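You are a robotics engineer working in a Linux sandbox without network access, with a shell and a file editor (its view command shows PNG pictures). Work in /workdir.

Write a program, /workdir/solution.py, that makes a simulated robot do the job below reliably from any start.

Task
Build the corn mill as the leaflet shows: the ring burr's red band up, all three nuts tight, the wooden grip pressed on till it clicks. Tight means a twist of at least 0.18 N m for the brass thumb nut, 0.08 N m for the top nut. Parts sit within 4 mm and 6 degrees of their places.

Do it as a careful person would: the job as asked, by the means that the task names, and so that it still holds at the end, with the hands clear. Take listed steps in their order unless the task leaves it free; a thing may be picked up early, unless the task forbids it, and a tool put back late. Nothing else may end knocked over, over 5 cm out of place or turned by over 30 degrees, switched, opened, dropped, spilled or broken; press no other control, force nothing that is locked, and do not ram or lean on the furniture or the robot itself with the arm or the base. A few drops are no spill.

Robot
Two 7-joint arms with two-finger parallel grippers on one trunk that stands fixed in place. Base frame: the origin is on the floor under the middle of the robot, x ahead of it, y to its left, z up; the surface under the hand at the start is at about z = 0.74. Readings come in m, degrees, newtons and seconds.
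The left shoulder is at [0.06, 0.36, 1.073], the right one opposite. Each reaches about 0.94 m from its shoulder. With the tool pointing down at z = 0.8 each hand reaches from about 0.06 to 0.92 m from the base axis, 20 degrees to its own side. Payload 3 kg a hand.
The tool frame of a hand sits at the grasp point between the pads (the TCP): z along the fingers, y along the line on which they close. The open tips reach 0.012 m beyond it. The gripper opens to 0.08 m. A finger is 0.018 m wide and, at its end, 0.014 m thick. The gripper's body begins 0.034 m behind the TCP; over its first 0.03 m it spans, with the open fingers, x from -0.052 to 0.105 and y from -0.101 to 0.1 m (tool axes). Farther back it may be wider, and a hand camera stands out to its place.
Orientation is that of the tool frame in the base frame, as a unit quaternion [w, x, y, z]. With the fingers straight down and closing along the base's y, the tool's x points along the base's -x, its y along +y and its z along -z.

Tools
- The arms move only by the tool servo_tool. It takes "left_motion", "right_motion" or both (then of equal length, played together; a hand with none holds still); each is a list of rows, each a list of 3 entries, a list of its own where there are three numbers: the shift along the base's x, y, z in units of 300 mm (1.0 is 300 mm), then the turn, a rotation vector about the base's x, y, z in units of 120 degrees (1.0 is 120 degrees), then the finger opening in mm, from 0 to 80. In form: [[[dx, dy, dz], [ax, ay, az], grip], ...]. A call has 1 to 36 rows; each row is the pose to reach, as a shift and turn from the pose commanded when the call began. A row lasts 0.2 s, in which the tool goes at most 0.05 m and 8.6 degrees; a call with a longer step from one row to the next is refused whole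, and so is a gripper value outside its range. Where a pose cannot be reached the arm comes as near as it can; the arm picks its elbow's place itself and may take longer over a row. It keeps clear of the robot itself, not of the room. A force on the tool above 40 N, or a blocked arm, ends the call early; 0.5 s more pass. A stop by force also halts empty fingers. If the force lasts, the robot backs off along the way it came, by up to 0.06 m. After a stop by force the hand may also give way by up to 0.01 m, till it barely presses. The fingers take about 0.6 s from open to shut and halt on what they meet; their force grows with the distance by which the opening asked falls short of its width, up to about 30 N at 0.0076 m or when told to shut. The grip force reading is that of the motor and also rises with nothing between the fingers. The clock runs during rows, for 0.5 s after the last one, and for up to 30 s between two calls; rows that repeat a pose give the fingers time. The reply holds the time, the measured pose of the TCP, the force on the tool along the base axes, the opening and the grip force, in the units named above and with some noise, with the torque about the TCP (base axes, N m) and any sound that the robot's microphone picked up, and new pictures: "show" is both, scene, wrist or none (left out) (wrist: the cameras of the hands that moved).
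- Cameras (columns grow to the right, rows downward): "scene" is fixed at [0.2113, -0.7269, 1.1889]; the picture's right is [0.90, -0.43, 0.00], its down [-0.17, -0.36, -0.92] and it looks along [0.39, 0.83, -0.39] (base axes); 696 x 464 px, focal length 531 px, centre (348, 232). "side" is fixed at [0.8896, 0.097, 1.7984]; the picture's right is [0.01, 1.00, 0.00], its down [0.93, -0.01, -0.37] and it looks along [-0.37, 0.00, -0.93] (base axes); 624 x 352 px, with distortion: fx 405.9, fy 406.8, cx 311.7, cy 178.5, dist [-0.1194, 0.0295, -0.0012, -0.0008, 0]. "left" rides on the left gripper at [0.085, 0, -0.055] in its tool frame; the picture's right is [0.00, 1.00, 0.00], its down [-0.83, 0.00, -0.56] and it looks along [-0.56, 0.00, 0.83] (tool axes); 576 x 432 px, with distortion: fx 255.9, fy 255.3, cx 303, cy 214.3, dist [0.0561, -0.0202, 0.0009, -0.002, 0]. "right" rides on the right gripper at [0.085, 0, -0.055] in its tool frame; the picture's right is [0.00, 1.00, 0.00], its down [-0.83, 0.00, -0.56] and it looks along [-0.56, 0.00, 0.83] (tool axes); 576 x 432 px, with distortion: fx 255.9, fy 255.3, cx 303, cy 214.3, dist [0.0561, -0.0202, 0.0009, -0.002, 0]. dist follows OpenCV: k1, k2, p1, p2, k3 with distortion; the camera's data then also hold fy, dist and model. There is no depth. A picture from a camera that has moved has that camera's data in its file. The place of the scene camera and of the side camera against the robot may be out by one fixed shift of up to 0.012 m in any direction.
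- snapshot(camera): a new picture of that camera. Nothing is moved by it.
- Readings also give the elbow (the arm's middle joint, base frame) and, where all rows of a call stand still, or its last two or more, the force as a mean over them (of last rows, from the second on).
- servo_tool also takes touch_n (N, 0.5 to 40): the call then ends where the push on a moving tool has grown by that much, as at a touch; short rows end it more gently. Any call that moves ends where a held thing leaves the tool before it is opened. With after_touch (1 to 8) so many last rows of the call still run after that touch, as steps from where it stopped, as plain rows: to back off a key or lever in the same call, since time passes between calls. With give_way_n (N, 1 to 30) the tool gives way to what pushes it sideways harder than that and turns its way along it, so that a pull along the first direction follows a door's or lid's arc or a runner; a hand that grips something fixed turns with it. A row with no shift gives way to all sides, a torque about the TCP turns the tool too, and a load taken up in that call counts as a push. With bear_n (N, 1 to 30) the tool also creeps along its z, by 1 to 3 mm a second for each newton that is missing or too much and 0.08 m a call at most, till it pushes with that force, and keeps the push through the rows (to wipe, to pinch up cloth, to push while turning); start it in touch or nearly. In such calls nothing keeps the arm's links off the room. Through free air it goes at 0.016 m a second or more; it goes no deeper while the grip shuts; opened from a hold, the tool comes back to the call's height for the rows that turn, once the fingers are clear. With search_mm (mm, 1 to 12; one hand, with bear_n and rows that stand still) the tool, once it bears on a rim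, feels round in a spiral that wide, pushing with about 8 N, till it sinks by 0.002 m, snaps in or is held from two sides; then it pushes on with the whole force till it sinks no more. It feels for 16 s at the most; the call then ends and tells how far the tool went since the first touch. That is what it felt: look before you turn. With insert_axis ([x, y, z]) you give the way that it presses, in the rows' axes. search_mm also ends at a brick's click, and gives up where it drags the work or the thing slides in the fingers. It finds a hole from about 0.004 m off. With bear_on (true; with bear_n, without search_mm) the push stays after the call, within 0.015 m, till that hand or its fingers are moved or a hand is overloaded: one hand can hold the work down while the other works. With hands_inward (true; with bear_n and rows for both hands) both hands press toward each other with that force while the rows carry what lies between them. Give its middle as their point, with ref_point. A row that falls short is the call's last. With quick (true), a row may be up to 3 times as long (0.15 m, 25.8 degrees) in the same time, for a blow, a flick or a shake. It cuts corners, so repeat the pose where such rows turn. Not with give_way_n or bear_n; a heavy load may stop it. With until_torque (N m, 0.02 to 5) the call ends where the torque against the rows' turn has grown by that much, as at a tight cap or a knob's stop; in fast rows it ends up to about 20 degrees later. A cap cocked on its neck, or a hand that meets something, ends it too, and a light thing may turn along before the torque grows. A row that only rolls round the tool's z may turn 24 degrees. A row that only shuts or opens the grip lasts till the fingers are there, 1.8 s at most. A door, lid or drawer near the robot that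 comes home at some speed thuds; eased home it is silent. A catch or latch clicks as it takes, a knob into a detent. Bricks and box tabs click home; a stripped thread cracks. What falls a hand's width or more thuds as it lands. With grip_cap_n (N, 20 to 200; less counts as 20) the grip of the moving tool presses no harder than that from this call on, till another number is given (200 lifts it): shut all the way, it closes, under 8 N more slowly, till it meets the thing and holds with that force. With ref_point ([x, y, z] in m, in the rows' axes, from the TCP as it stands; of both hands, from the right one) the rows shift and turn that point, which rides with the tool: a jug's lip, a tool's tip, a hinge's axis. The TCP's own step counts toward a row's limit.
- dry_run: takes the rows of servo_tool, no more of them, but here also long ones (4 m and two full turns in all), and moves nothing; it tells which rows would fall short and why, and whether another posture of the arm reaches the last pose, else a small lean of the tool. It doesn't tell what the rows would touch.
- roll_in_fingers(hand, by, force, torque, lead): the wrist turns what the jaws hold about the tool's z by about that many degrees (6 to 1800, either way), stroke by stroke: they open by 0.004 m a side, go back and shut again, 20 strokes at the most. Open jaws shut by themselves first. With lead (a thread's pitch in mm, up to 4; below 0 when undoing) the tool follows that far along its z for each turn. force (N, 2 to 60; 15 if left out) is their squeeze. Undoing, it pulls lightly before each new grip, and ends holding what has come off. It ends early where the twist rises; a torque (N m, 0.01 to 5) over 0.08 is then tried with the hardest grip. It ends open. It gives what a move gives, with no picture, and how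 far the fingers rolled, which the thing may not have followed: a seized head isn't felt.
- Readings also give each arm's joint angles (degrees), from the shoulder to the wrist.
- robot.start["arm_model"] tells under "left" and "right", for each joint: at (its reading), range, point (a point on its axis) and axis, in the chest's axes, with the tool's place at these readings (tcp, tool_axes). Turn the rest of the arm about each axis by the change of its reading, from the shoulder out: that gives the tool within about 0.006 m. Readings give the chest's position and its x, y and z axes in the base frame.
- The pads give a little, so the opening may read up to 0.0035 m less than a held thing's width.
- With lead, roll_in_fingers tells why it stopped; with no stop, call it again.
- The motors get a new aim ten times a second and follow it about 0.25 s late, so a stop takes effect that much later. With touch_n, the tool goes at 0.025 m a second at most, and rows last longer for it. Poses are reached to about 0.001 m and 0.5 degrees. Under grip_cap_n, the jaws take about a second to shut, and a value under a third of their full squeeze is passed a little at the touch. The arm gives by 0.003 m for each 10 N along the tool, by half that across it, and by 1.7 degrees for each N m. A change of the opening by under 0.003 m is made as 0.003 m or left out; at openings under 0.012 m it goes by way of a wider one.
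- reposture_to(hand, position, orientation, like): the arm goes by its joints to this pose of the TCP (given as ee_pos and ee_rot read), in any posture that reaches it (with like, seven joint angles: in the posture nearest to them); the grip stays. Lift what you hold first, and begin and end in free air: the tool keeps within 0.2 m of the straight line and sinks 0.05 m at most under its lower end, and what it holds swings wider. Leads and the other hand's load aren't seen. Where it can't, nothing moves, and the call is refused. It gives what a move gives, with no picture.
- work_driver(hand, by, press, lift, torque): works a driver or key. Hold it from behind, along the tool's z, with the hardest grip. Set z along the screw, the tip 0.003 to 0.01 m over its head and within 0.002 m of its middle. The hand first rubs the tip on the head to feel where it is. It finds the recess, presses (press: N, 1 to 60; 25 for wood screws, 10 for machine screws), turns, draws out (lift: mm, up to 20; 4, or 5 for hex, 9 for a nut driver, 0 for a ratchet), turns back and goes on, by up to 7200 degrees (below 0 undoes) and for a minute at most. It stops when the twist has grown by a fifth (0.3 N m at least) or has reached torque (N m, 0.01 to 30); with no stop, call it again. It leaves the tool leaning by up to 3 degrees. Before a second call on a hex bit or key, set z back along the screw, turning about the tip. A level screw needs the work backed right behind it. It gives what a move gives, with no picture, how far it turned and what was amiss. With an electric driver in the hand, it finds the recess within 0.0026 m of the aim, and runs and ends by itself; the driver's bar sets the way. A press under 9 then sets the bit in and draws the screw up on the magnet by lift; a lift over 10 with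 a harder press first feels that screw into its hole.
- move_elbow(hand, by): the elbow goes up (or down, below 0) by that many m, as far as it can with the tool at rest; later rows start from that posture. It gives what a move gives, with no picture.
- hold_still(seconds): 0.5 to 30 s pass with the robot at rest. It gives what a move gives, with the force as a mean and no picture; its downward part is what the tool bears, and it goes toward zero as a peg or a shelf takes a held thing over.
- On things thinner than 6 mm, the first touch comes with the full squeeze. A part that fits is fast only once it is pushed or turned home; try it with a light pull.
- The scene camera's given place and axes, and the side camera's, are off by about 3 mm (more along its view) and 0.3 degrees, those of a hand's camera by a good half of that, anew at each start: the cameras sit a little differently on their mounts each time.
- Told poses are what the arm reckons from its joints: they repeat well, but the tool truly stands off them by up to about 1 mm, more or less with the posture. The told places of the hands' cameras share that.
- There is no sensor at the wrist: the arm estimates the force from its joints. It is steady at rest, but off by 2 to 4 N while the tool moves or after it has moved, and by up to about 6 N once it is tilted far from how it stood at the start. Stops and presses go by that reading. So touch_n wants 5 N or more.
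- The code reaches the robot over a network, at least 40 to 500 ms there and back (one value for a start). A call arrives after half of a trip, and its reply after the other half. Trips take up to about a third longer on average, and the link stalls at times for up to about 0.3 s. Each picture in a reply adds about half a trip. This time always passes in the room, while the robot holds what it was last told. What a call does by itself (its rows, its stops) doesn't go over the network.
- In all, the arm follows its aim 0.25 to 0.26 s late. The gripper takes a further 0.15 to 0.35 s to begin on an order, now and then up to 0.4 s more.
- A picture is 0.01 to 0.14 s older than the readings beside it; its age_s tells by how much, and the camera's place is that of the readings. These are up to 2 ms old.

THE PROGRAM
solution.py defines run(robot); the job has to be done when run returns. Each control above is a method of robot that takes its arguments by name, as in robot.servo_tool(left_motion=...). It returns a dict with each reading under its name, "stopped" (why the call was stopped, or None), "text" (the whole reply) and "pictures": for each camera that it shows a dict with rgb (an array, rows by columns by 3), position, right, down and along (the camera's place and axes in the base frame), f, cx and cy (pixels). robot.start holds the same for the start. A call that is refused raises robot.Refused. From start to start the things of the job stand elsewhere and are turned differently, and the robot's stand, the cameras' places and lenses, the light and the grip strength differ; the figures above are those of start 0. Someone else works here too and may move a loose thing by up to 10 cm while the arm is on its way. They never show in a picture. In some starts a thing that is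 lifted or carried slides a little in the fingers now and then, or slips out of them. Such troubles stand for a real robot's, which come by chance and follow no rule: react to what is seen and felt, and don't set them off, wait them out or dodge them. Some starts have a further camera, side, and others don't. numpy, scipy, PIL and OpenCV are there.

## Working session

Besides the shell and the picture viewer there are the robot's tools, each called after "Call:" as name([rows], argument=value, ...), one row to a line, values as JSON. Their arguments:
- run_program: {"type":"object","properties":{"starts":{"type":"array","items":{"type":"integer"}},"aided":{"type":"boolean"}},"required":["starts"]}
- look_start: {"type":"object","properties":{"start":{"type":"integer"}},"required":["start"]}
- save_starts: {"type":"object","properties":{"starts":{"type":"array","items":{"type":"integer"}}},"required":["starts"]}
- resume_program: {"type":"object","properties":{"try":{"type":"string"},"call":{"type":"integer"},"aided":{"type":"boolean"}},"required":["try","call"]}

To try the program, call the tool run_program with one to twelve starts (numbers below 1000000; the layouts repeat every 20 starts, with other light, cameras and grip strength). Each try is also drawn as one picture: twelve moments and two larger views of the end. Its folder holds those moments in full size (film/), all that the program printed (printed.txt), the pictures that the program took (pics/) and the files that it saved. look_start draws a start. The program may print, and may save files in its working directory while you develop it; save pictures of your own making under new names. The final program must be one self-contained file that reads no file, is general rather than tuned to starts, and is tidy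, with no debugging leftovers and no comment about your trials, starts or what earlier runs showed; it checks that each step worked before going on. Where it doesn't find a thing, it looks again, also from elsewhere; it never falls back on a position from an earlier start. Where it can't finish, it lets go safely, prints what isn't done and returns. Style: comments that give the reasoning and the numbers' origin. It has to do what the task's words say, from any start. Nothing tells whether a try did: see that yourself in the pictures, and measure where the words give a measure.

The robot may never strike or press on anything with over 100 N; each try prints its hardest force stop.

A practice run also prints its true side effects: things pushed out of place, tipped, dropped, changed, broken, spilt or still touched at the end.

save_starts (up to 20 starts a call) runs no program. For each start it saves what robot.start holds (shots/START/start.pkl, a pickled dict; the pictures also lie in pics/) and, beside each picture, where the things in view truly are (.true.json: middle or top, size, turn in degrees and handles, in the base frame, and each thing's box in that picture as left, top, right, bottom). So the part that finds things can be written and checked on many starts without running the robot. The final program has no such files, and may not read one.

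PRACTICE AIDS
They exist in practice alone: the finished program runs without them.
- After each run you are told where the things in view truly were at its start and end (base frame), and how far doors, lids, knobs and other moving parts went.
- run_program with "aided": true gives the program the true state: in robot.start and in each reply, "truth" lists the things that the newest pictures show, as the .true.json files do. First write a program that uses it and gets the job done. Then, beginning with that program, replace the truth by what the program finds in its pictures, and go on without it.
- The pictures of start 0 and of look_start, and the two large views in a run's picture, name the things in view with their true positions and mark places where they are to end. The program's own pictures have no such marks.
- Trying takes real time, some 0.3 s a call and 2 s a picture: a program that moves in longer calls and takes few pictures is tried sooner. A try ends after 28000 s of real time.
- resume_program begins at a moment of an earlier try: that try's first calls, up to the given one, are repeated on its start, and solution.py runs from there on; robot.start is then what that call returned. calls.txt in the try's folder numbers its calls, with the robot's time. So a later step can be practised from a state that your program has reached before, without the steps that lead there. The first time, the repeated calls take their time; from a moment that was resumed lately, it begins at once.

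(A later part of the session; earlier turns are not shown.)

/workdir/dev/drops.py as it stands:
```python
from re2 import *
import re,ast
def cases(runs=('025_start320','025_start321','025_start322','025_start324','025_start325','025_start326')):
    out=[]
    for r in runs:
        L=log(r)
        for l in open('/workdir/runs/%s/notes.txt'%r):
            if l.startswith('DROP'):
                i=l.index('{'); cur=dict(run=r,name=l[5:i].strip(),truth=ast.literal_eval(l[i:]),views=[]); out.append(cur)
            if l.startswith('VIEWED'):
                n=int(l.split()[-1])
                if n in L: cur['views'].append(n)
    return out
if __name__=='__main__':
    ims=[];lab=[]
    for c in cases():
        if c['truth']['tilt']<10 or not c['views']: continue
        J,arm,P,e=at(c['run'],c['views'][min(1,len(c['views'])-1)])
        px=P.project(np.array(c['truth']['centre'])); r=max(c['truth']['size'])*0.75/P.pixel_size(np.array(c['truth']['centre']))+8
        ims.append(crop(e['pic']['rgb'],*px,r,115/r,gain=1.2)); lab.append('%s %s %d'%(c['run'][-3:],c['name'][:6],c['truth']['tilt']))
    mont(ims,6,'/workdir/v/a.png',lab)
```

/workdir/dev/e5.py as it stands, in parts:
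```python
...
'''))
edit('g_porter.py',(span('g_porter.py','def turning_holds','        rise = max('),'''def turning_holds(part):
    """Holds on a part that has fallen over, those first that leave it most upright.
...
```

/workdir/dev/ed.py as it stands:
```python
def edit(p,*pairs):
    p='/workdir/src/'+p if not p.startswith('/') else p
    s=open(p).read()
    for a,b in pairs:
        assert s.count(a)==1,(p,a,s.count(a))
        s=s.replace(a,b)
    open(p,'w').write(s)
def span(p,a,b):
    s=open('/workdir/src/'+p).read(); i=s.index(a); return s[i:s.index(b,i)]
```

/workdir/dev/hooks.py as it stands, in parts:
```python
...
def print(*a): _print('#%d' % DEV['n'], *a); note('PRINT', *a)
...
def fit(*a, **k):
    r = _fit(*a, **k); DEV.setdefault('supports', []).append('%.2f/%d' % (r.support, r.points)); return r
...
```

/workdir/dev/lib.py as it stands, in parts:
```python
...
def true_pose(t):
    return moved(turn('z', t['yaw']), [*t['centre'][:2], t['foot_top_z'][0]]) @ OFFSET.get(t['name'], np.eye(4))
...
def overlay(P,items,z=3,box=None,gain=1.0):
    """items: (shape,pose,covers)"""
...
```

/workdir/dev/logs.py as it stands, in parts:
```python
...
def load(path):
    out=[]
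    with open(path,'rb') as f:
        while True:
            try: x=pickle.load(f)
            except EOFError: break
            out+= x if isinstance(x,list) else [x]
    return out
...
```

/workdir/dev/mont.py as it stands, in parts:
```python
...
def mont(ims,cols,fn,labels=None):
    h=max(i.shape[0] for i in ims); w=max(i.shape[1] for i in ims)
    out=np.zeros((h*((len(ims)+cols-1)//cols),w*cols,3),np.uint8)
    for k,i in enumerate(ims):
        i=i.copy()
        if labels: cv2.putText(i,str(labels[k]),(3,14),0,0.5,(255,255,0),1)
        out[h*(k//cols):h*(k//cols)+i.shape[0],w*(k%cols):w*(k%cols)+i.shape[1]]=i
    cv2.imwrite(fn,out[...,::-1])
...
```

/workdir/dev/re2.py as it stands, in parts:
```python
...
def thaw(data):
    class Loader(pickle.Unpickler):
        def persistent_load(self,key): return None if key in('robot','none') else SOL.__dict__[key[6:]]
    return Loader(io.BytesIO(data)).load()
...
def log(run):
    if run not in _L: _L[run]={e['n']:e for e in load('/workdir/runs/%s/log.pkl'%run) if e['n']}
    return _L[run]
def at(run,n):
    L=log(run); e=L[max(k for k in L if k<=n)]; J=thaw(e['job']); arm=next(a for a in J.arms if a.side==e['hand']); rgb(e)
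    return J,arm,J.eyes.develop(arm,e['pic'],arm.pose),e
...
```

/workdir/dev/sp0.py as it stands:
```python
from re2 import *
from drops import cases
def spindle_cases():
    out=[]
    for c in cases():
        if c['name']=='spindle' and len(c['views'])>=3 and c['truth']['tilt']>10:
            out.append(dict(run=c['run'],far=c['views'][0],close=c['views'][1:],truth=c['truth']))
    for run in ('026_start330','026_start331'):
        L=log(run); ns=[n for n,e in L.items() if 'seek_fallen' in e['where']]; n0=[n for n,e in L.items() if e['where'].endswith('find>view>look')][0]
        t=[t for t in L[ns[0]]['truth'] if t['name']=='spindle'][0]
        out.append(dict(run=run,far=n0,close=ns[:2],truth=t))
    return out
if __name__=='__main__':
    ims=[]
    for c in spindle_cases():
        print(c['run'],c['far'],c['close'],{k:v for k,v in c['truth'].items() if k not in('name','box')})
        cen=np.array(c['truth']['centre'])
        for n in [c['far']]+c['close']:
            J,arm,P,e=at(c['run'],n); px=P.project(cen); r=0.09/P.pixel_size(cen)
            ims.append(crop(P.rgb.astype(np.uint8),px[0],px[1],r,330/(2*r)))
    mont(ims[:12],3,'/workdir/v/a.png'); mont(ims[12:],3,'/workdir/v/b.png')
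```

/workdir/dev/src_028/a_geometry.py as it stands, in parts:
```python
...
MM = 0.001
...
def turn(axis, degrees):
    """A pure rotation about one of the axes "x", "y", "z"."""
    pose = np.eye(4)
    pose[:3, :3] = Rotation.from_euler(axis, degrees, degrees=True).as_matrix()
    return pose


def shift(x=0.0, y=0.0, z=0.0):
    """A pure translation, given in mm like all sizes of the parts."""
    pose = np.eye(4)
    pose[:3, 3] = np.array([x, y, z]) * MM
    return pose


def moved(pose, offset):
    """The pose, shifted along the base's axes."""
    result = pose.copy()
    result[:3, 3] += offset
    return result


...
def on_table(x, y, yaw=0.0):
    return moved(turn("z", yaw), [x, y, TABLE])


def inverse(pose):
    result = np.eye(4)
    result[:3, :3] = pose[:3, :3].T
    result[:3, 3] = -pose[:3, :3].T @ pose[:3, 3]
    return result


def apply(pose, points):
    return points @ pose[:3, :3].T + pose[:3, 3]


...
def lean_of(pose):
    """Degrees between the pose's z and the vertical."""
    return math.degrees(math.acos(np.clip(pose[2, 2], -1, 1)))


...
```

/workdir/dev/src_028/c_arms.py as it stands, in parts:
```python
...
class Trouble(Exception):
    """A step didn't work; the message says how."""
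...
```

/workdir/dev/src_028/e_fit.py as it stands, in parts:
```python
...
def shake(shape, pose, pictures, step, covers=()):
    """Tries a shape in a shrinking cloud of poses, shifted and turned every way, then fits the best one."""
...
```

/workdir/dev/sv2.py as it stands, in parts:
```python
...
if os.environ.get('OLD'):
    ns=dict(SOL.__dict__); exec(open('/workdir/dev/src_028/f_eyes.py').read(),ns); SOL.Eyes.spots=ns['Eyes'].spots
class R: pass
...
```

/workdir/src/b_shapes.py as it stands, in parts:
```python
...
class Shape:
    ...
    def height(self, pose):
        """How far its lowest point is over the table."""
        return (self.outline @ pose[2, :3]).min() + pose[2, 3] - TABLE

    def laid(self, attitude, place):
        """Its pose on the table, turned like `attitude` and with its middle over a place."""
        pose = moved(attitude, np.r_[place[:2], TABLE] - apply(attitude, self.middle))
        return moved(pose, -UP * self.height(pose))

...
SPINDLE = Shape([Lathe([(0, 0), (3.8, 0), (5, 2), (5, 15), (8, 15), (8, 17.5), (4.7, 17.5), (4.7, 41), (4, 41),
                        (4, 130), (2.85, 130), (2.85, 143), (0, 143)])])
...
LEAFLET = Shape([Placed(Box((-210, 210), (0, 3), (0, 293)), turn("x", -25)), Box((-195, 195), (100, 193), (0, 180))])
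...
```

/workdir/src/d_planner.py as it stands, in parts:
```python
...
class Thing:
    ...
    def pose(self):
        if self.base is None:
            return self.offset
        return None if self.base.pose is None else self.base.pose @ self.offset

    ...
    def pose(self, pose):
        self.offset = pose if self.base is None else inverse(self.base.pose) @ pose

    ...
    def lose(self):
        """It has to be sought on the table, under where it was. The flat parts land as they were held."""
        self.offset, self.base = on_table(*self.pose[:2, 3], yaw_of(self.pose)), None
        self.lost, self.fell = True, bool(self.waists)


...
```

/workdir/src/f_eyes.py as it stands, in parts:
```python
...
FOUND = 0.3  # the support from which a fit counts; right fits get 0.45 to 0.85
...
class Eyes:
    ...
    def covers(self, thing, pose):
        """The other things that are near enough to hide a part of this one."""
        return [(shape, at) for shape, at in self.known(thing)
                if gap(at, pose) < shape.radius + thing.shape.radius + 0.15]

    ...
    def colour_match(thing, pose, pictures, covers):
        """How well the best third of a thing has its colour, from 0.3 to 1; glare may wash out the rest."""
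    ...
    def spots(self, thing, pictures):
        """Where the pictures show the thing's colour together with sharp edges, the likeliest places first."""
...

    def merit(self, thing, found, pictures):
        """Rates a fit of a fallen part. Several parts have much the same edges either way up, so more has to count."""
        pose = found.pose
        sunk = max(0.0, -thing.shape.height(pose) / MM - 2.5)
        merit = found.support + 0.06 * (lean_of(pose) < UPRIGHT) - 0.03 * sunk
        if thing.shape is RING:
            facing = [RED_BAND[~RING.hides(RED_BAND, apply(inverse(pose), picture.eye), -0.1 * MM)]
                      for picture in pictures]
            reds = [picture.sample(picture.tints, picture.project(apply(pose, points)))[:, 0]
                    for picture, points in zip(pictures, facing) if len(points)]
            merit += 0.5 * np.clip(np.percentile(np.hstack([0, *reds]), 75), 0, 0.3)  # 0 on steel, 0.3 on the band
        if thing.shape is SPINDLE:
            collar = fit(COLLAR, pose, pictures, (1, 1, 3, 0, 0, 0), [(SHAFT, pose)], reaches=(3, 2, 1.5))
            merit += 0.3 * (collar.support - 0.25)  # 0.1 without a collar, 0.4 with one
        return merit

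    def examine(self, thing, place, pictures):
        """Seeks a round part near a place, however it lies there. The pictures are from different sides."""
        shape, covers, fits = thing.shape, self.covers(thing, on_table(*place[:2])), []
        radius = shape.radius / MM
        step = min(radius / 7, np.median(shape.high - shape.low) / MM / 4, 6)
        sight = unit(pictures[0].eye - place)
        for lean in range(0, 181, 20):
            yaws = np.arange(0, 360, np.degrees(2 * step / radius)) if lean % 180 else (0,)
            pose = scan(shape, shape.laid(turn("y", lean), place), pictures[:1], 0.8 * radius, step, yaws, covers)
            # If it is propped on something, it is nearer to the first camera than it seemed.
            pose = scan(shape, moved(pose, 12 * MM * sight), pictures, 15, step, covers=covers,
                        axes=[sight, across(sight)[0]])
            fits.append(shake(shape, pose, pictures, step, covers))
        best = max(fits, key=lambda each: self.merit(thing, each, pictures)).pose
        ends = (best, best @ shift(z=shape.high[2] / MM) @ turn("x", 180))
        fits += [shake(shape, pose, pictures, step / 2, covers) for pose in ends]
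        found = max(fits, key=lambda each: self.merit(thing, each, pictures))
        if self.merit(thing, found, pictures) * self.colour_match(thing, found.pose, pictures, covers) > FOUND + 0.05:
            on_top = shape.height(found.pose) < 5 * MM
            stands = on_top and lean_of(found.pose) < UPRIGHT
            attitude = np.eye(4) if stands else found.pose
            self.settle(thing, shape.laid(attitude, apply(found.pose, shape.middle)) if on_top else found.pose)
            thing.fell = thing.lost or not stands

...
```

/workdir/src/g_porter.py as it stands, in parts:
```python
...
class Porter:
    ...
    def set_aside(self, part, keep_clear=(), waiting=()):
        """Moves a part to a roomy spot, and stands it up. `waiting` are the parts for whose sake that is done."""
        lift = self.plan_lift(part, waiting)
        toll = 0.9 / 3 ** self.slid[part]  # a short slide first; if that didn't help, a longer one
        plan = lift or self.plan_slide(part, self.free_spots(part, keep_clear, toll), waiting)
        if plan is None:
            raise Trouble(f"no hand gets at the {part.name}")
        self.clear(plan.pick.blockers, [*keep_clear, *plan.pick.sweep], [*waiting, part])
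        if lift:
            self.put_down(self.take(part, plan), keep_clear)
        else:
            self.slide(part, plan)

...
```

```bash
cd /workdir/dev; grep -n "LEAFLET" -B3 -A8 ../src/b_shapes.py; cat > t23.py <<'EOF'
from re2 import *
LAY=pickle.load(open('/workdir/dev/layouts.pkl','rb'))
for run in sorted(os.listdir('/workdir/runs')):
    if run[:3] not in('028','030','029','027'): continue
    L=log(run); e=L[sorted(L)[8]]; J=thaw(e['job']); s=int(run.split('start')[1])
    T=[true_pose(dict(name=n,centre=c,yaw=y,foot_top_z=[.74])) for n,c,z,y in LAY[s%20] if 'leaf' in n]
    if T: print(run,[(inverse(T[0])@J.leaflet.pose@shift(x))[:2,3]/MM-[x,0] for x in(-210,0,210)])
J,arm,P,e=at('032_start352',129); J2,arm,P2,e=at('032_start352',124)
mont([overlay(p,[(LEAFLET,J.leaflet.pose,[])],z=1.4,box=(288,216,288)) for p in (P,P2)],2,'/workdir/v/a.png')
EOF
python t23.py
```

```text
239-GRIP = Shape([Lathe([(3, 0), (10.5, 0), (12.2, 7), (13.7, 16), (14, 22), (13.1, 27.5), (11, 31), (0, 33), (0, 14),
240-                     (3, 14)])])
241-# The leaflet's board leans back by 25 degrees from its foot edge, on a stand.
242:LEAFLET = Shape([Placed(Box((-210, 210), (0, 3), (0, 293)), turn("x", -25)), Box((-195, 195), (100, 193), (0, 180))])
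243-WALL = Shape([Box((0, 100), (-900, 900), (0, 900))])
244-
245-
246-@lru_cache(maxsize=None)
247-def finger_shape(opening):
248-    """Both fingers in the tool's axes, at an opening in whole mm. Behind its pad each finger slants outward."""
249-    return Shape(Box((-half, half), sorted([side * (opening / 2 + near), side * (opening / 2 + far)]), z)
250-                 for side in (-1, 1)
027_start330 [array([-1.97,  0.33]), array([-1.97,  0.49]), array([-1.97,  0.64])]
027_start331 [array([2.63, 7.56]), array([2.56, 1.92]), array([ 2.48, -3.73])]
027_start332 [array([-2.99,  0.45]), array([-2.99,  1.16]), array([-2.99,  1.87])]
028_start334 [array([-2.57,  6.12]), array([-2.59,  3.63]), array([-2.6 ,  1.15])]
028_start335 [array([-1.63,  3.12]), array([-1.63,  3.91]), array([-1.64,  4.7 ])]
028_start336 [array([ 2.31, -0.75]), array([2.31, 0.42]), array([2.31, 1.59])]
028_start337 [array([0.7 , 6.08]), array([0.68, 3.01]), array([ 0.65, -0.06])]
028_start338 [array([0.5 , 1.75]), array([0.49, 2.61]), array([0.49, 3.48])]
028_start339 [array([2.82, 1.67]), array([2.82, 1.86]), array([2.82, 2.05])]
028_start340 [array([3.76, 2.17]), array([3.76, 3.27]), array([3.75, 4.37])]
028_start341 [array([ 0.29, -0.76]), array([0.28, 0.48]), array([0.28, 1.72])]
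028_start342 [array([0.4 , 4.61]), array([ 0.35, -0.21]), array([ 0.29, -5.04])]
028_start344 [array([1.93, 4.13]), array([1.93, 2.74]), array([1.92, 1.35])]
028_start345 [array([-0.51,  8.31]), array([-0.55,  4.24]), array([-0.59,  0.17])]Traceback (most recent call last):
  File "/workdir/dev/t23.py", line 5, in <module>
    L=log(run); e=L[sorted(L)[8]]; J=thaw(e['job']); s=int(run.split('start')[1])
  File "/workdir/dev/re2.py", line 12, in log
    if run not in _L: _L[run]={e['n']:e for e in load('/workdir/runs/%s/log.pkl'%run) if e['n']}
                                                 ~~~~^^^^^^^^^^^^^^^^^^^^^^^^^^^^^^^^
  File "/workdir/dev/logs.py", line 4, in load
    with open(path,'rb') as f:
         ~~~~^^^^^^^^^^^
FileNotFoundError: [Errno 2] No such file or directory: '/workdir/runs/029_start346/log.pkl'
```

View /workdir/v/a.png

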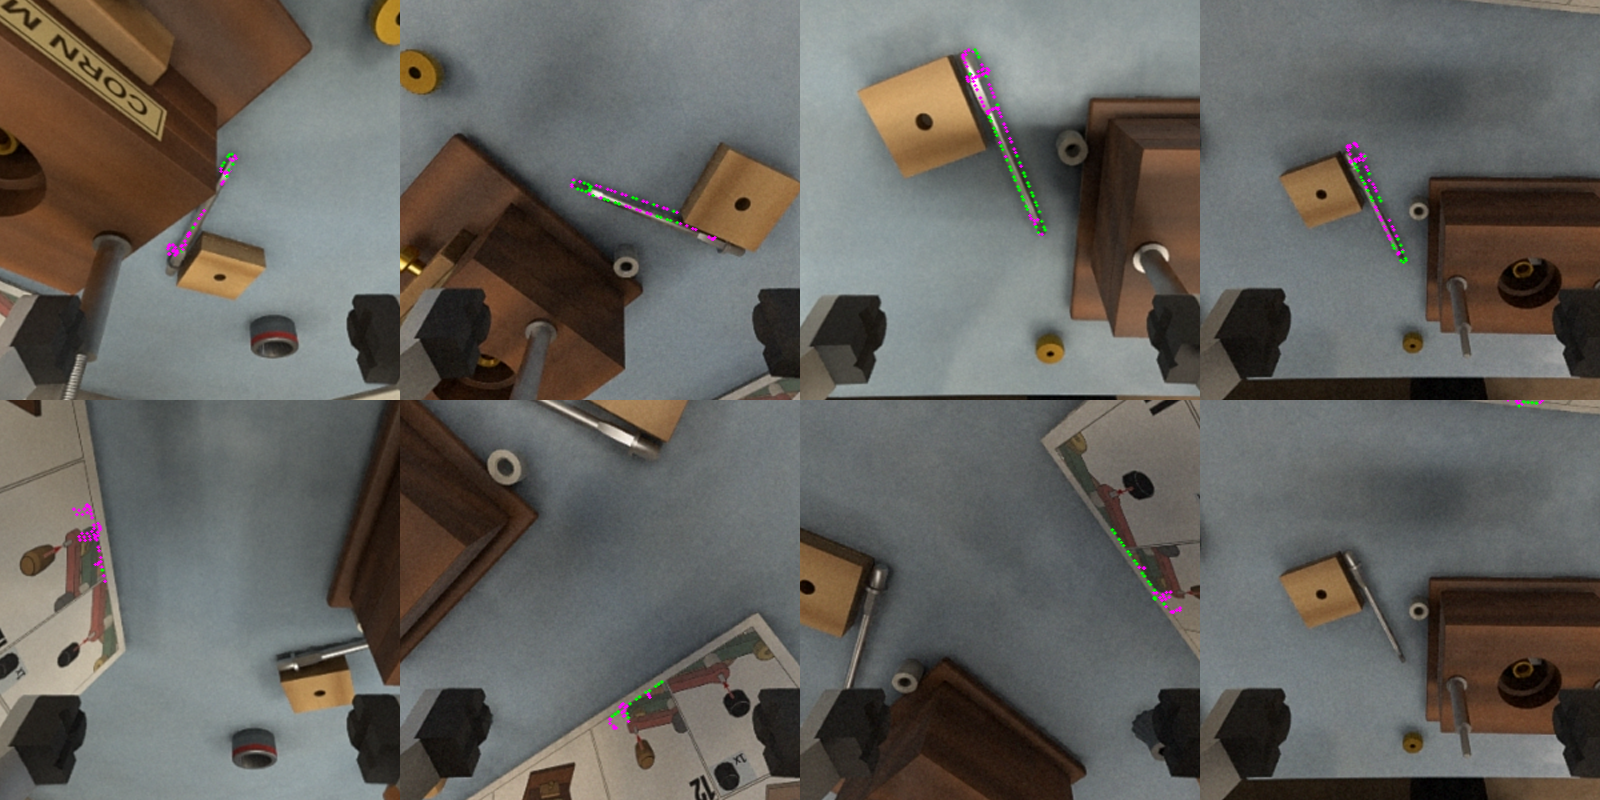

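```bash
cd /workdir/dev; sed -i "s/('028','030','029','027')/('030',)/" t23.py; python t23.py
```

```text
030_start350 [array([-5.2 ,  1.64]), array([-5.2 ,  1.56]), array([-5.2 ,  1.48])]
030_start351 [array([-4.21,  2.01]), array([-4.22,  0.85]), array([-4.22, -0.31])]
030_start352 [array([-2.54, -1.05]), array([-2.55,  1.19]), array([-2.56,  3.44])]
030_start354 [array([-1.34,  1.93]), array([-1.34,  0.71]), array([-1.34, -0.52])]
030_start355 [array([-2.18,  1.93]), array([-2.18,  3.16]), array([-2.19,  4.39])]
```

View /workdir/v/a.png

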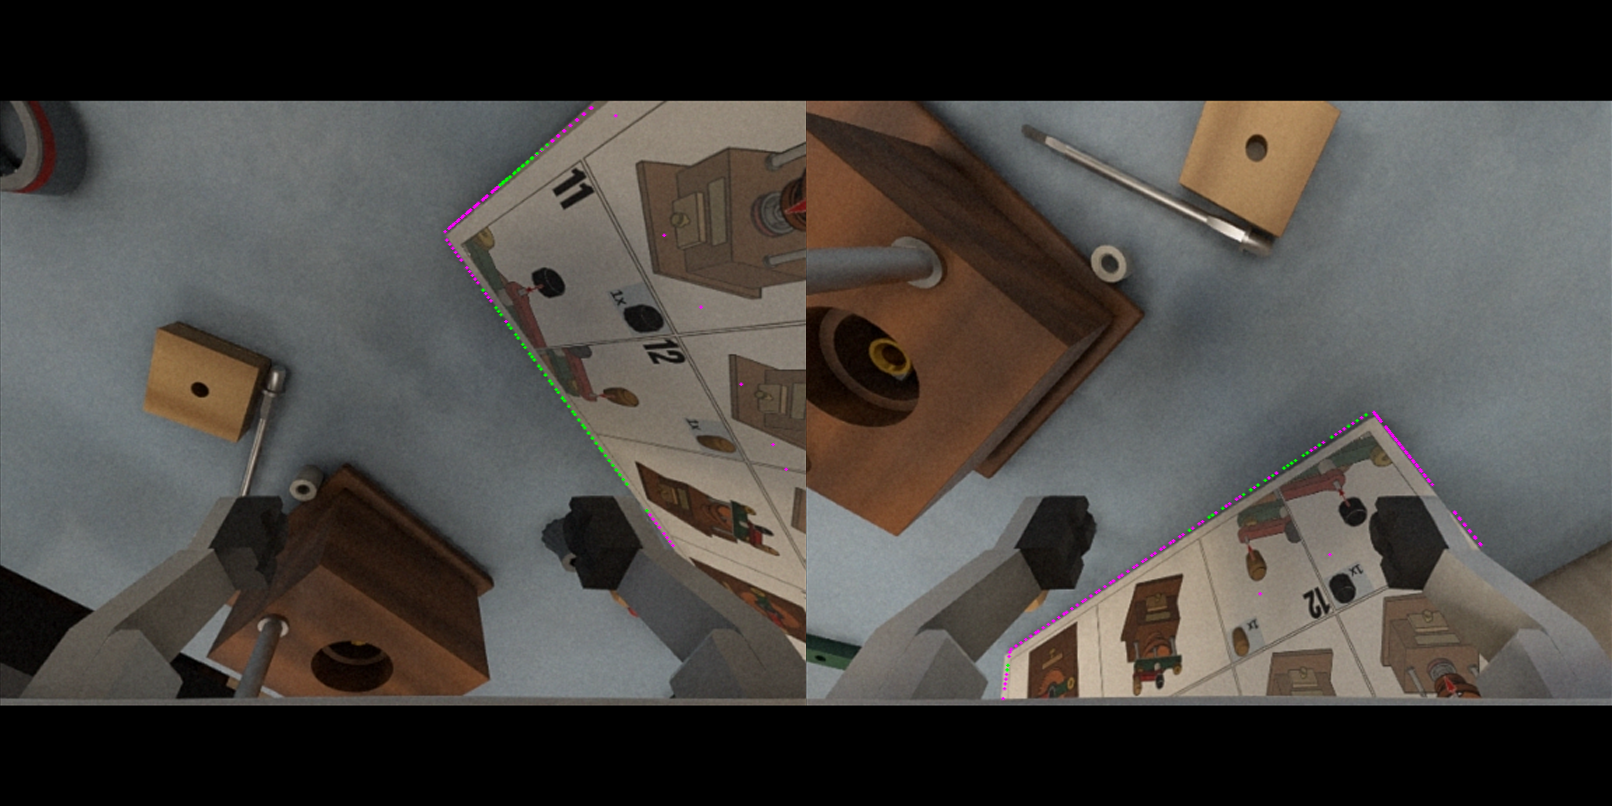

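```bash
cd /workdir/dev; sed -n 1,200p ../src/b_shapes.py
```

```text
# ---------------------------------------------------------------- solids
# Each solid gives its signed distance (for clearances and for what hides what) and its edges as seen from an eye.

def line(start, end, step):
    """Points along a straight edge, with their tangents."""
    start, end = np.asarray(start, float), np.asarray(end, float)
    count = max(1, round(np.linalg.norm(end - start) / step))
    share = (np.arange(count)[:, None] + 0.5) / count
    return np.c_[start + share * (end - start), np.tile(unit(end - start), (count, 1))]


class Box:
    def __init__(self, x, y, z):
        self.low, self.high = np.array([x, y, z], float).T * MM
        self.centre, self.half = (self.low + self.high) / 2, (self.high - self.low) / 2

    def distance(self, points):
        over = np.abs(points - self.centre) - self.half
        return np.linalg.norm(np.maximum(over, 0), axis=-1) + np.minimum(over.max(-1), 0)

    def edges(self, eye, step):
        return np.vstack([line(*(self.centre + self.half * np.roll([end, a, b], axis) for end in (-1, 1)), step)
                          for axis, a, b in product(range(3), (-1, 1), (-1, 1))])


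class Lathe:
    """A turned solid. Its closed profile of (radius, height) points runs up the outside and down the inside."""

    def __init__(self, profile):
        self.profile = np.array(profile, float) * MM
        reach, heights = self.profile[:, 0].max(), self.profile[:, 1]
        self.low, self.high = np.array([[-reach, -reach, heights.min()], [reach, reach, heights.max()]])
        sides = np.stack([self.profile, np.roll(self.profile, -1, 0)], 1)
        self.sides = sides[sides[:, :, 0].max(1) > 0]

    def distance(self, points):
        r, z = np.hypot(points[..., 0], points[..., 1])[..., None], points[..., 2:]
        (r0, z0), (dr, dz) = self.sides[:, 0].T, (self.sides[:, 1] - self.sides[:, 0]).T
        share = np.clip(((r - r0) * dr + (z - z0) * dz) / (dr * dr + dz * dz), 0, 1)
        nearest = np.sqrt(((r - r0 - share * dr) ** 2 + (z - z0 - share * dz) ** 2).min(-1))
        crossed = ((z0 > z) != (z0 + dz > z)) & (r < r0 + (z - z0) * dr / np.where(dz == 0, 1, dz))
        return np.where(crossed.sum(-1) % 2, -nearest, nearest)

    def edges(self, eye, step):
        found = []
        for r, z in self.profile[self.profile[:, 0] > 0]:
            a = np.linspace(0, 2 * np.pi, max(8, round(2 * np.pi * r / step)), endpoint=False)
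            found.append(np.c_[r * np.cos(a), r * np.sin(a), z + 0 * a, -np.sin(a), np.cos(a), 0 * a])
        for (r0, z0), (r1, z1) in self.sides[self.sides[:, 1, 1] - self.sides[:, 0, 1] > 1.5 * MM]:
            # The two lines along which the line of sight grazes this band of the outside.
            cosine = (r0 + (r1 - r0) / (z1 - z0) * (eye[2] - z0)) / max(np.hypot(eye[0], eye[1]), 1e-6)
            for sign in (-1, 1) if abs(cosine) < 1 else ():
                a = math.atan2(eye[1], eye[0]) + sign * math.acos(cosine)
                c, s = math.cos(a), math.sin(a)
                found.append(line([r0 * c, r0 * s, z0], [r1 * c, r1 * s, z1], step))
        return np.vstack(found)


class Hexagon:
    """An upright six-sided prism with two flats across x."""

    def __init__(self, across_flats, bottom, top):
        self.half, self.bottom, self.top = across_flats / 2 * MM, bottom * MM, top * MM
        angles = np.radians([0, 60, 120])
        self.normals = np.array([np.cos(angles), np.sin(angles)])
        reach = self.half / math.cos(math.pi / 6)
        self.low, self.high = np.array([[-self.half, -reach, self.bottom], [self.half, reach, self.top]])

    def distance(self, points):
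        sideways = np.abs(points[..., :2] @ self.normals).max(-1) - self.half
        return np.maximum(sideways, np.maximum(self.bottom - points[..., 2], points[..., 2] - self.top))

    def edges(self, eye, step):
        angles = np.radians(np.arange(30, 391, 60))
        corners = np.c_[np.cos(angles), np.sin(angles)] * self.high[1]
        return np.vstack([line([*a, z], [*b, z], step) for a, b in pairwise(corners) for z in (self.bottom, self.top)]
                         + [line([*a, self.bottom], [*a, self.top], step) for a in corners[1:]])


class Placed:
    """A solid, put at a pose."""

    def __init__(self, solid, pose):
        self.solid, self.pose, self.back = solid, pose, inverse(pose)
        corners = apply(pose, corners_of(solid))
        self.low, self.high = corners.min(0), corners.max(0)

    def distance(self, points):
        return self.solid.distance(apply(self.back, points))

    def edges(self, eye, step):
        found = self.solid.edges(apply(self.back, eye), step)
        return np.c_[apply(self.pose, found[:, :3]), found[:, 3:] @ self.pose[:3, :3].T]


class Lines:
    """Bare straight edges, which hide nothing."""

    def __init__(self, ends):
        self.ends = np.array(ends, float) * MM
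        self.middle = self.ends.mean((0, 1))

    def edges(self, eye, step):
        return np.vstack([line(start, end, step) for start, end in self.ends])

    @staticmethod
    def hides(points, eye, margin):
        return np.zeros(len(points), bool)


def corners_of(solid):
    return np.array(list(product(*zip(solid.low, solid.high))))


def rod(radius, bottom, top, x=0):
    solid = Lathe([(0, bottom), (radius, bottom), (radius, top), (0, top)])
    return Placed(solid, shift(x)) if x else solid


class Shape:
    """Solids, less holes, plus solids that stand in the holes."""

    def __init__(self, solids, holes=(), inserts=()):
        self.solids, self.holes, self.inserts = list(solids), list(holes), list(inserts)
        self.low = np.min([s.low for s in self.solids], 0)
        self.high = np.max([s.high for s in self.solids], 0)
        self.middle = (self.low + self.high) / 2
        self.radius = float(np.linalg.norm(self.high - self.low) / 2)

    def distance(self, points):
        result = np.min([s.distance(points) for s in self.solids], 0)
        for hole in self.holes:
            # The 0.3 mm keep a hole that ends flush with a face from leaving a skin there.
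            result = np.maximum(result, 0.3 * MM - hole.distance(points))
        for insert in self.inserts:
            result = np.minimum(result, insert.distance(points))
        return result

    def seams(self, eye, step):
        found = np.vstack([s.edges(eye, step) for s in self.solids + self.holes + self.inserts])
        return found[np.abs(self.distance(found[:, :3])) < 0.4 * MM]

    def edges(self, eye, step):
        """The seams that show in a picture: where the surface bends by some 20 degrees, or the sight grazes it."""
        found = self.seams(eye, step)
        points, tangents = found[:, :3], found[:, 3:]
        side = unit(np.cross(tangents, eye - points))
        depth = np.cross(side, tangents)
        here, *around = self.distance(points + 0.5 * MM * np.array([0 * side, side, -side, depth, -depth]))
        rises = (np.array(around) - here) / (0.5 * MM)
        return found[(np.abs(rises.sum(0)) > 0.4) | (rises[2:].min(0) > -0.1)]

    @cached_property
    def outline(self):
        """Points on the seams. Two shapes that collide have such points of one inside the other."""
        points = np.vstack([self.seams(eye, 6 * MM)[:, :3] for eye in np.eye(3)])
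        return np.unique(points.round(4), axis=0)

    @cached_property
    def hulls(self):
        return [solid.edges(np.ones(3), 8 * MM)[:, :3] for solid in self.solids]

    @cached_property
    def inside(self):
        """Points within the shape: wherever they show in a picture, it has the shape's colour."""
        step = max(2.5 * MM, self.radius / 16)
        points = np.vstack([list(product(*map(np.arange, solid.low + 1.5 * MM, solid.high, [step] * 3)))
                            for solid in self.solids])
        return points[self.distance(points) < -1.2 * MM]

    def height(self, pose):
        """How far its lowest point is over the table."""
        return (self.outline @ pose[2, :3]).min() + pose[2, 3] - TABLE

    def laid(self, attitude, place):
        """Its pose on the table, turned like `attitude` and with its middle over a place."""
        pose = moved(attitude, np.r_[place[:2], TABLE] - apply(attitude, self.middle))
        return moved(pose, -UP * self.height(pose))

    def nearest(self, points, far):
        """The least distance of a set of points (or of each of several sets) from the shape, up to `far`."""
        near = ((points > self.low - far) & (points < self.high + far)).all(-1)
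        distances = np.full(near.shape, far)
        if near.any():
            distances[near] = np.minimum(far, self.distance(points[near]))
        return distances.min(-1)

    def hides(self, points, eye, margin):
        """Which rays to the eye come within `margin` of the shape. Each is walked in steps as long as it is free."""
        way = unit(eye - points)
        with np.errstate(divide="ignore", invalid="ignore"):
            a, b = (self.low - margin - points) / way, (self.high + margin - points) / way
        walked = np.maximum(np.nanmax(np.minimum(a, b), 1), 1.2 * MM)
        leaves = np.minimum(np.nanmin(np.maximum(a, b), 1), np.linalg.norm(eye - points, axis=1))
        hidden = np.zeros(len(points), bool)
        for count in range(24):
            going = np.flatnonzero((walked < leaves) & ~hidden)
            if not len(going):
                break
            free = self.distance(points[going] + way[going] * walked[going, None])
```

```bash
cd /workdir/dev; python - <<'EOF'
from ed import *
edit('f_eyes.py',("for lean in range(0, 181, 20):","for lean in range(0, 181, 18):"))
edit('g_porter.py',("""        if plan is None:
            raise Trouble(f"no hand gets at the {part.name}")
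""","""        if plan is None:
            part.lost |= part.fell  # perhaps it was something else that looked like it
            raise Trouble(f"no hand gets at the {part.name}")
"""))
EOF
cat > t24.py <<'EOF'
from sp0 import *
C=[(c['run'],c['far'],c['close'],'spindle',c['truth']) for c in spindle_cases()]
for run,far,close in (('030_start351',79,(87,92,100)),('030_start352',87,(93,98,103)),('032_start352',87,(95,103,111))):
    C.append((run,far,close,'spindle',[t for t in log(run)[far]['truth'] if t['name']=='spindle'][0]))
C+=[(c['run'],c['views'][0],c['views'][1:],c['name'],c['truth']) for c in cases() if len(c['views'])>=3 and c['name'] not in('spindle','crank','drawer','bridge') and c['truth']['tilt']>10]
for run,far,close,name,t in C[int(sys.argv[1])::2]:
    J,arm,P0,e=at(run,far); pics=[at(run,n)[2] for n in close]+[P0]; cen=np.array(t['centre'])
    part=min((x for x in J.things if x.name==name),key=lambda x:np.linalg.norm(x.pose[:3,3]-cen))
    if name=='spindle': part.tint=(0.03,-0.04)
    part.lose(); sp=J.eyes.spots(part,[P0]); d=[round(np.linalg.norm((s-cen)[:2])/MM) for s in sp]
    M=[]; m0=J.eyes.merit
    def merit(t,f,p): v=m0(t,f,p); M.append((v,f)); return v
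    J.eyes.merit=merit
    J.eyes.examine(part,sp[int(np.argmin(d[:4]))],pics); v,f=M[-1]
    print(run,name,t['tilt'],d[:4],'LOST' if part.lost else 'ok','merit %.2f'%v,'err',((apply(f.pose,part.shape.middle)-cen)/MM).round(),'lean %.0f'%lean_of(f.pose),flush=True)
EOF
python t24.py 0 > /tmp/a.txt 2>&1 & python t24.py 1; wait; cat /tmp/a.txt
```

```text
025_start322 spindle 102 [14, 195, 136, 197] ok merit 0.55 err [-0.  1. -0.] lean 103
025_start325 spindle 86 [12, 101, 197, 215] LOST merit 0.51 err [  5.  -1. -12.] lean 84
026_start331 spindle 86 [20, 194, 231, 311] ok merit 0.42 err [ 1.  0. -2.] lean 86
030_start352 spindle 92 [34, 64, 132, 165] LOST merit 0.35 err [ 1. -3.  2.] lean 95
025_start320 hopper 180 [6, 248, 384, 180] ok merit 0.75 err [ 0. -0.  1.] lean 180
025_start322 hopper 39 [22, 250, 383] LOST merit 0.76 err [0. 0. 0.] lean 39
025_start324 hopper 64 [7, 325, 191, 138] LOST merit 0.64 err [-0. -2. -0.] lean 65
025_start325 hopper 161 [22, 206, 276, 361] ok merit 0.66 err [1. 0. 0.] lean 161
025_start326 grip 88 [2, 255, 124, 148] ok merit 0.64 err [ 0. -0. -0.] lean 87
025_start320 spindle 83 [18, 193, 164, 106] LOST merit 0.63 err [-0. -1.  1.] lean 82
025_start324 spindle 102 [12, 260, 165, 120] ok merit 0.48 err [-0. -1.  0.] lean 103
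026_start330 spindle 92 [27, 199, 305, 588] LOST merit 0.31 err [ 2. -2. -5.] lean 92
030_start351 spindle 92 [43, 35, 342, 220] ok merit 0.42 err [-0. -1. -1.] lean 92
032_start352 spindle 92 [35, 132, 168, 248] LOST merit 0.30 err [ 0. -0. -4.] lean 91
025_start321 grip 88 [2, 98, 228, 185] ok merit 0.43 err [-1.  1.  2.] lean 140
025_start322 grip 88 [5, 265, 213, 126] ok merit 0.66 err [-0.  0. -1.] lean 90
025_start324 grip 88 [7, 372, 113, 311] ok merit 0.64 err [ 0. -1. -1.] lean 89
025_start326 ring burr 90 [9, 91, 528, 179] ok merit 0.87 err [ 0. -0. -2.] lean 90
```

```bash
cd /workdir/dev; cat > t25.py <<'EOF'
from sp0 import *
C=[(c['run'],c['far'],c['close'],'spindle',c['truth']) for c in spindle_cases() if c['run']=='026_start330']
for run,far,close in (('030_start352',87,(93,98,103)),('032_start352',87,(95,103,111))):
    C.append((run,far,close,'spindle',[t for t in log(run)[far]['truth'] if t['name']=='spindle'][0]))
ims=[]
for run,far,close,name,t in C:
    J,arm,P0,e=at(run,far); pics=[at(run,n)[2] for n in close]+[P0]; cen=np.array(t['centre'])
    part=J.spindle;part.tint=(0.03,-0.04)
    part.lose(); part.fell=True; sp=J.eyes.spots(part,[P0]); d=[round(np.linalg.norm((s-cen)[:2])/MM) for s in sp]
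    M=[]; m0=J.eyes.merit
    def merit(t,f,p): v=m0(t,f,p); M.append((v,f)); return v
    J.eyes.merit=merit; spot=sp[int(np.argmin(d[:4]))]
    J.eyes.examine(part,spot,pics); v,f=M[-1]; cov=J.eyes.covers(part,on_table(*spot[:2]))
    print(run,[('%.2f/%.2f h%.0f'%(v,f.support,SPINDLE.height(f.pose)/MM)) for v,f in M[11:-1] if np.linalg.norm(apply(f.pose,SPINDLE.middle)-cen)<.03],'colour',J.eyes.colour_match(part,f.pose,pics,cov))
    print([fit(SPINDLE,f.pose,[P],(.01,0,0,0,0,0),cov).support for P in pics])
    ims+=[overlay(P,[(SPINDLE,f.pose,cov)],z=500) for P in pics[:3]]
mont(ims,3,'/workdir/v/a.png')
EOF
python t25.py
```

```text
026_start330 ['-0.53/0.33 h-31', '0.31/0.40 h-6', '0.17/0.40 h-10', '0.22/0.26 h3', '0.09/0.40 h-14', '-0.59/0.36 h-32'] colour 0.9946038336642573
[0.36500004362774274, 0.36872180188401793, 0.4853124138165453]
030_start352 ['0.35/0.39 h-1', '0.25/0.38 h-6', '-0.06/0.33 h-14', '-0.47/0.28 h-26', '0.35/0.39 h-3', '0.10/0.35 h-9'] colour 0.988183467498952
[0.4375504016724178, 0.3638777328157635, 0.3659267444835196, 0.43701955517811586]
032_start352 ['0.15/0.29 h-7', '0.30/0.39 h-5', '0.27/0.34 h-3', '-0.14/0.38 h-18', '0.09/0.35 h-10'] colour 0.9840490601900476
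[0.38870456252590024, 0.27947991273602363, 0.37606166681140824, 0.4685447938158873]
```

View /workdir/v/a.png

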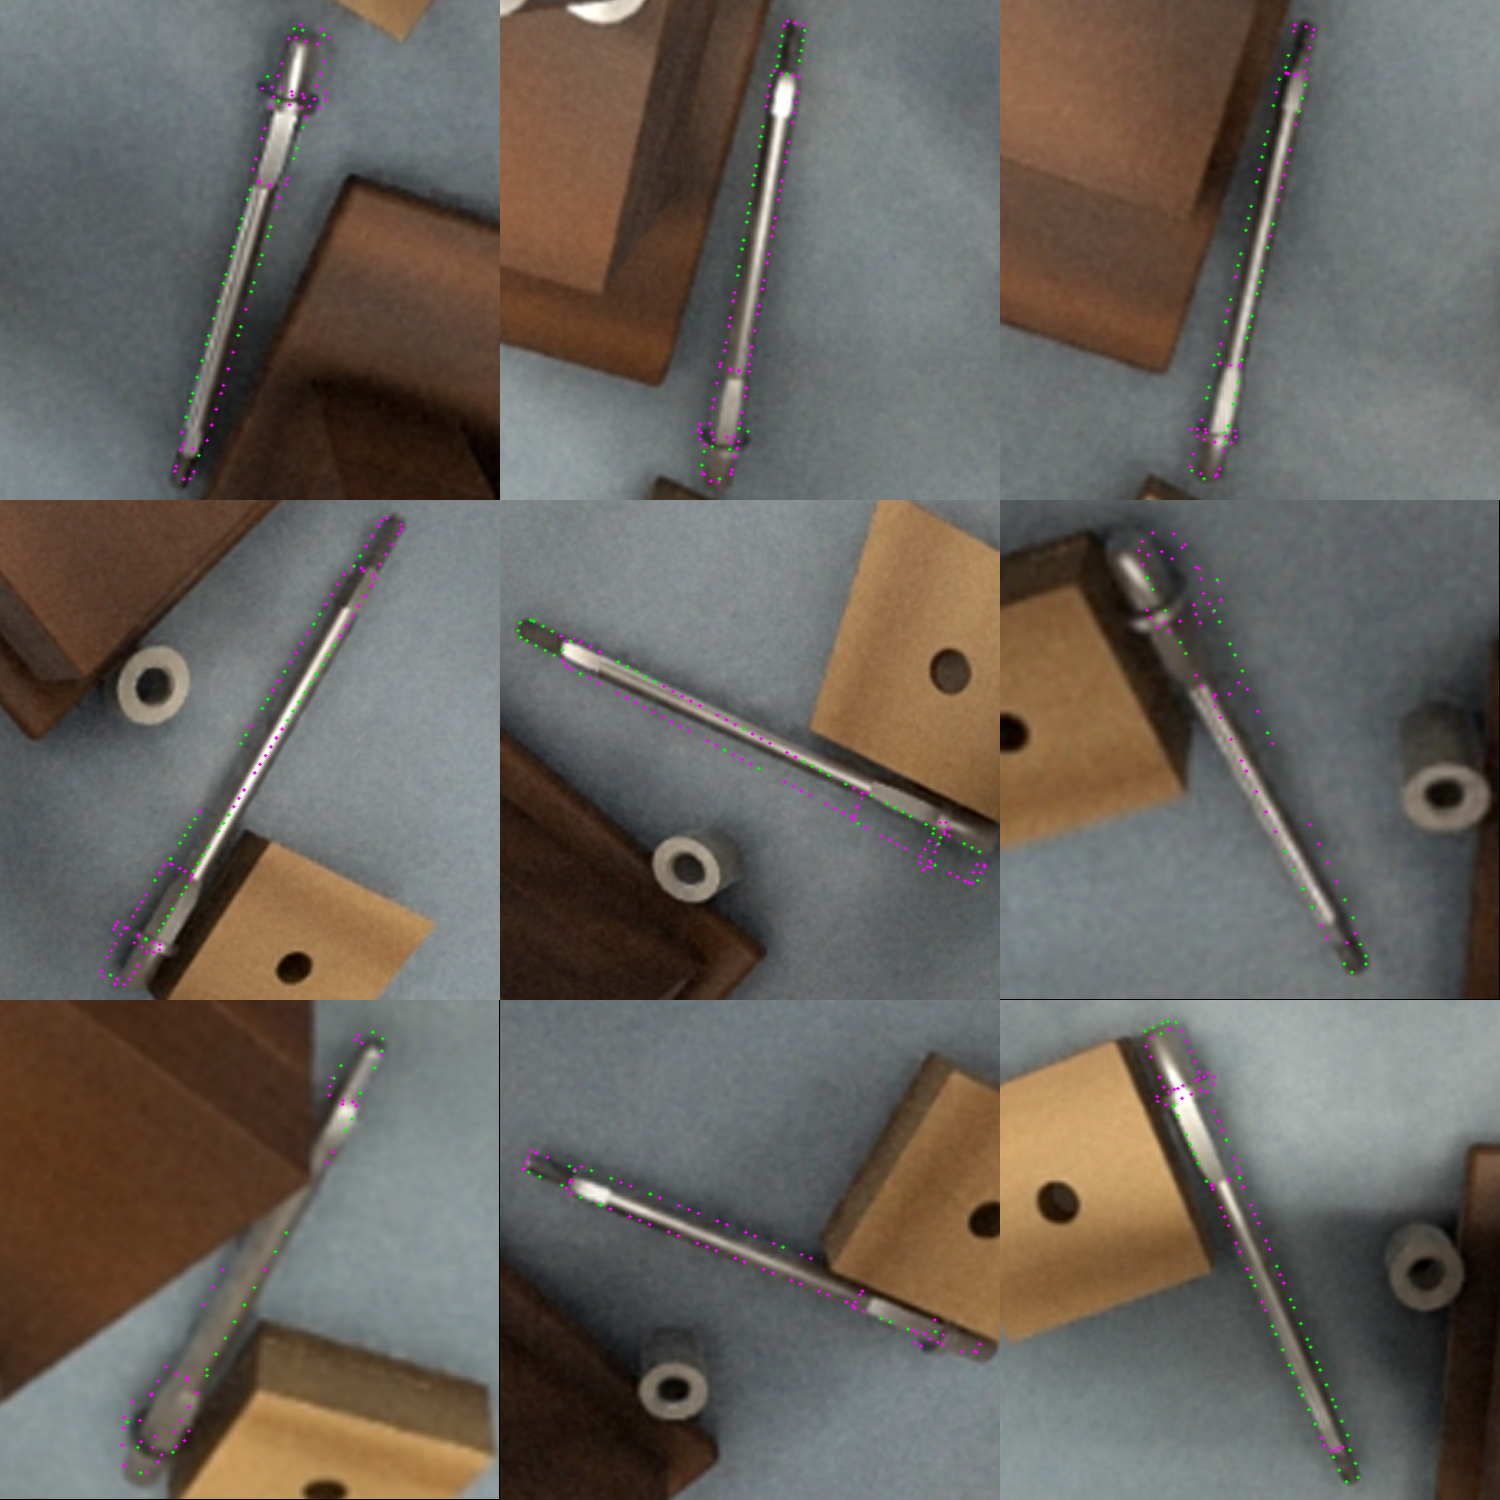

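```bash
cd /workdir/dev; python - <<'EOF'
from ed import *
edit('f_eyes.py',("""        best = max(fits, key=lambda each: self.merit(thing, each, pictures)).pose
        ends = (best, best @ shift(z=shape.high[2] / MM) @ turn("x", 180))
        fits += [shake(shape, pose, pictures, step / 2, covers) for pose in ends]
        found = max(fits, key=lambda each: self.merit(thing, each, pictures))
        if self.merit(thing, found, pictures) * self.colour_match(thing, found.pose, pictures, covers) > FOUND + 0.05:
""","""        merit = partial(self.merit, thing, pictures)
        best = max(fits, key=merit).pose
        for pose in (best, best @ shift(z=shape.high[2] / MM) @ turn("x", 180)):  # either end may be the foot
            fits.append(shake(shape, pose, pictures, step / 2, covers))
            middle = apply(fits[-1].pose, shape.middle)
            fits.append(fit(shape, shape.laid(fits[-1].pose, middle), pictures, (4, 4, 0.3, 0.5, 0.5, 8), covers,
                            moved(np.eye(4), middle)))
        found = max(fits, key=merit)
        if merit(found) * self.colour_match(thing, found.pose, pictures, covers) > FOUND + 0.05:
"""),("def merit(self, thing, found, pictures):","def merit(self, thing, pictures, found):"))
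edit('/workdir/dev/t24.py',("def merit(t,f,p): v=m0(t,f,p)","def merit(t,p,f): v=m0(t,p,f)"),("part.lose();","part.lose(); part.fell=True;"))
EOF
python t24.py 0 > /tmp/a.txt 2>&1 & python t24.py 1; wait; cat /tmp/a.txt
```

```text
025_start322 spindle 102 [14, 221, 138, 214] ok merit 0.55 err [ 0.  1. -1.] lean 103
025_start325 spindle 86 [14, 126, 237, 261] ok merit 0.60 err [ 1. -1.  1.] lean 84
026_start331 spindle 86 [20, 194, 231, 311] ok merit 0.43 err [ 2. -1. -0.] lean 86
030_start352 spindle 92 [34, 64, 132, 165] LOST merit 0.35 err [ 1. -3.  2.] lean 95
025_start320 hopper 180 [6, 248, 384, 180] ok merit 0.75 err [ 0. -0.  1.] lean 180
025_start322 hopper 39 [22, 250, 383] ok merit 0.76 err [0. 0. 0.] lean 39
025_start324 hopper 64 [7, 325, 191, 138] ok merit 0.64 err [-0. -2. -0.] lean 65
025_start325 hopper 161 [22, 206, 276, 278] ok merit 0.66 err [1. 0. 0.] lean 161
025_start326 grip 88 [3, 124, 256, 76] ok merit 0.63 err [ 0. -0. -0.] lean 87
025_start320 spindle 83 [17, 115, 186, 243] ok merit 0.63 err [-0. -1.  1.] lean 82
025_start324 spindle 102 [10, 191, 326, 116] ok merit 0.49 err [-0. -1.  0.] lean 103
026_start330 spindle 92 [27, 199, 305, 588] LOST merit 0.31 err [ 2. -2. -5.] lean 92
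030_start351 spindle 92 [43, 35, 342, 220] ok merit 0.42 err [-0. -1. -1.] lean 92
032_start352 spindle 92 [35, 132, 168, 248] LOST merit 0.30 err [ 0. -0. -4.] lean 91
025_start321 grip 88 [1, 97, 229, 185] ok merit 0.56 err [-0.  1. -1.] lean 86
025_start322 grip 88 [4, 267, 126, 129] ok merit 0.66 err [-0.  0. -1.] lean 88
025_start324 grip 88 [6, 114, 376, 313] ok merit 0.63 err [ 0. -1. -1.] lean 89
025_start326 ring burr 90 [9, 91, 179, 528] ok merit 0.87 err [ 0. -0. -2.] lean 90
```

```bash
cd /workdir/dev; python - <<'EOF'
from ed import *
edit('f_eyes.py',("""        if merit(found) * self.colour_match(thing, found.pose, pictures, covers) > FOUND + 0.05:
""","""        if min(found.support, merit(found)) * self.colour_match(thing, found.pose, pictures, covers) > FOUND:
"""),("sunk = max(0.0, -thing.shape.height(pose) / MM - 2.5)","sunk = max(0.0, -thing.shape.height(pose) / MM - 3.5)"))
EOF
python t24.py 0 > /tmp/a.txt 2>&1 & python t24.py 1; wait; cat /tmp/a.txt; cd ..; dev/build.sh dev; cat dev/exp_slip.py >> solution.py
```

```text
025_start322 spindle 102 [14, 221, 138, 214] ok merit 0.55 err [ 0.  1. -1.] lean 103
025_start325 spindle 86 [14, 126, 237, 261] ok merit 0.60 err [ 1. -1.  1.] lean 84
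026_start331 spindle 86 [20, 194, 231, 311] ok merit 0.43 err [ 2. -1. -0.] lean 86
030_start352 spindle 92 [34, 64, 132, 165] ok merit 0.36 err [ 1. -2. -2.] lean 91
025_start320 hopper 180 [6, 248, 384, 180] ok merit 0.75 err [ 0. -0.  1.] lean 180
025_start322 hopper 39 [22, 250, 383] ok merit 0.76 err [0. 0. 0.] lean 39
025_start324 hopper 64 [7, 325, 191, 138] ok merit 0.64 err [-0. -2. -0.] lean 65
025_start325 hopper 161 [22, 206, 276, 278] ok merit 0.66 err [1. 0. 0.] lean 161
025_start326 grip 88 [3, 124, 256, 76] ok merit 0.63 err [ 0. -0. -0.] lean 87
025_start320 spindle 83 [17, 115, 186, 243] ok merit 0.63 err [-0. -1.  1.] lean 82
025_start324 spindle 102 [10, 191, 326, 116] ok merit 0.49 err [-0. -1.  0.] lean 103
026_start330 spindle 92 [27, 199, 305, 588] ok merit 0.34 err [ 2. -2. -5.] lean 92
030_start351 spindle 92 [43, 35, 342, 220] ok merit 0.42 err [-0. -1. -1.] lean 92
032_start352 spindle 92 [35, 132, 168, 248] ok merit 0.33 err [ 0. -0. -4.] lean 91
025_start321 grip 88 [1, 97, 229, 185] ok merit 0.56 err [-0.  1. -1.] lean 86
025_start322 grip 88 [4, 267, 126, 129] ok merit 0.66 err [-0.  0. -1.] lean 88
025_start324 grip 88 [6, 114, 376, 313] ok merit 0.63 err [ 0. -1. -1.] lean 89
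025_start326 ring burr 90 [9, 91, 179, 528] ok merit 0.87 err [ 0. -0. -2.] lean 90
2482 solution.py
```

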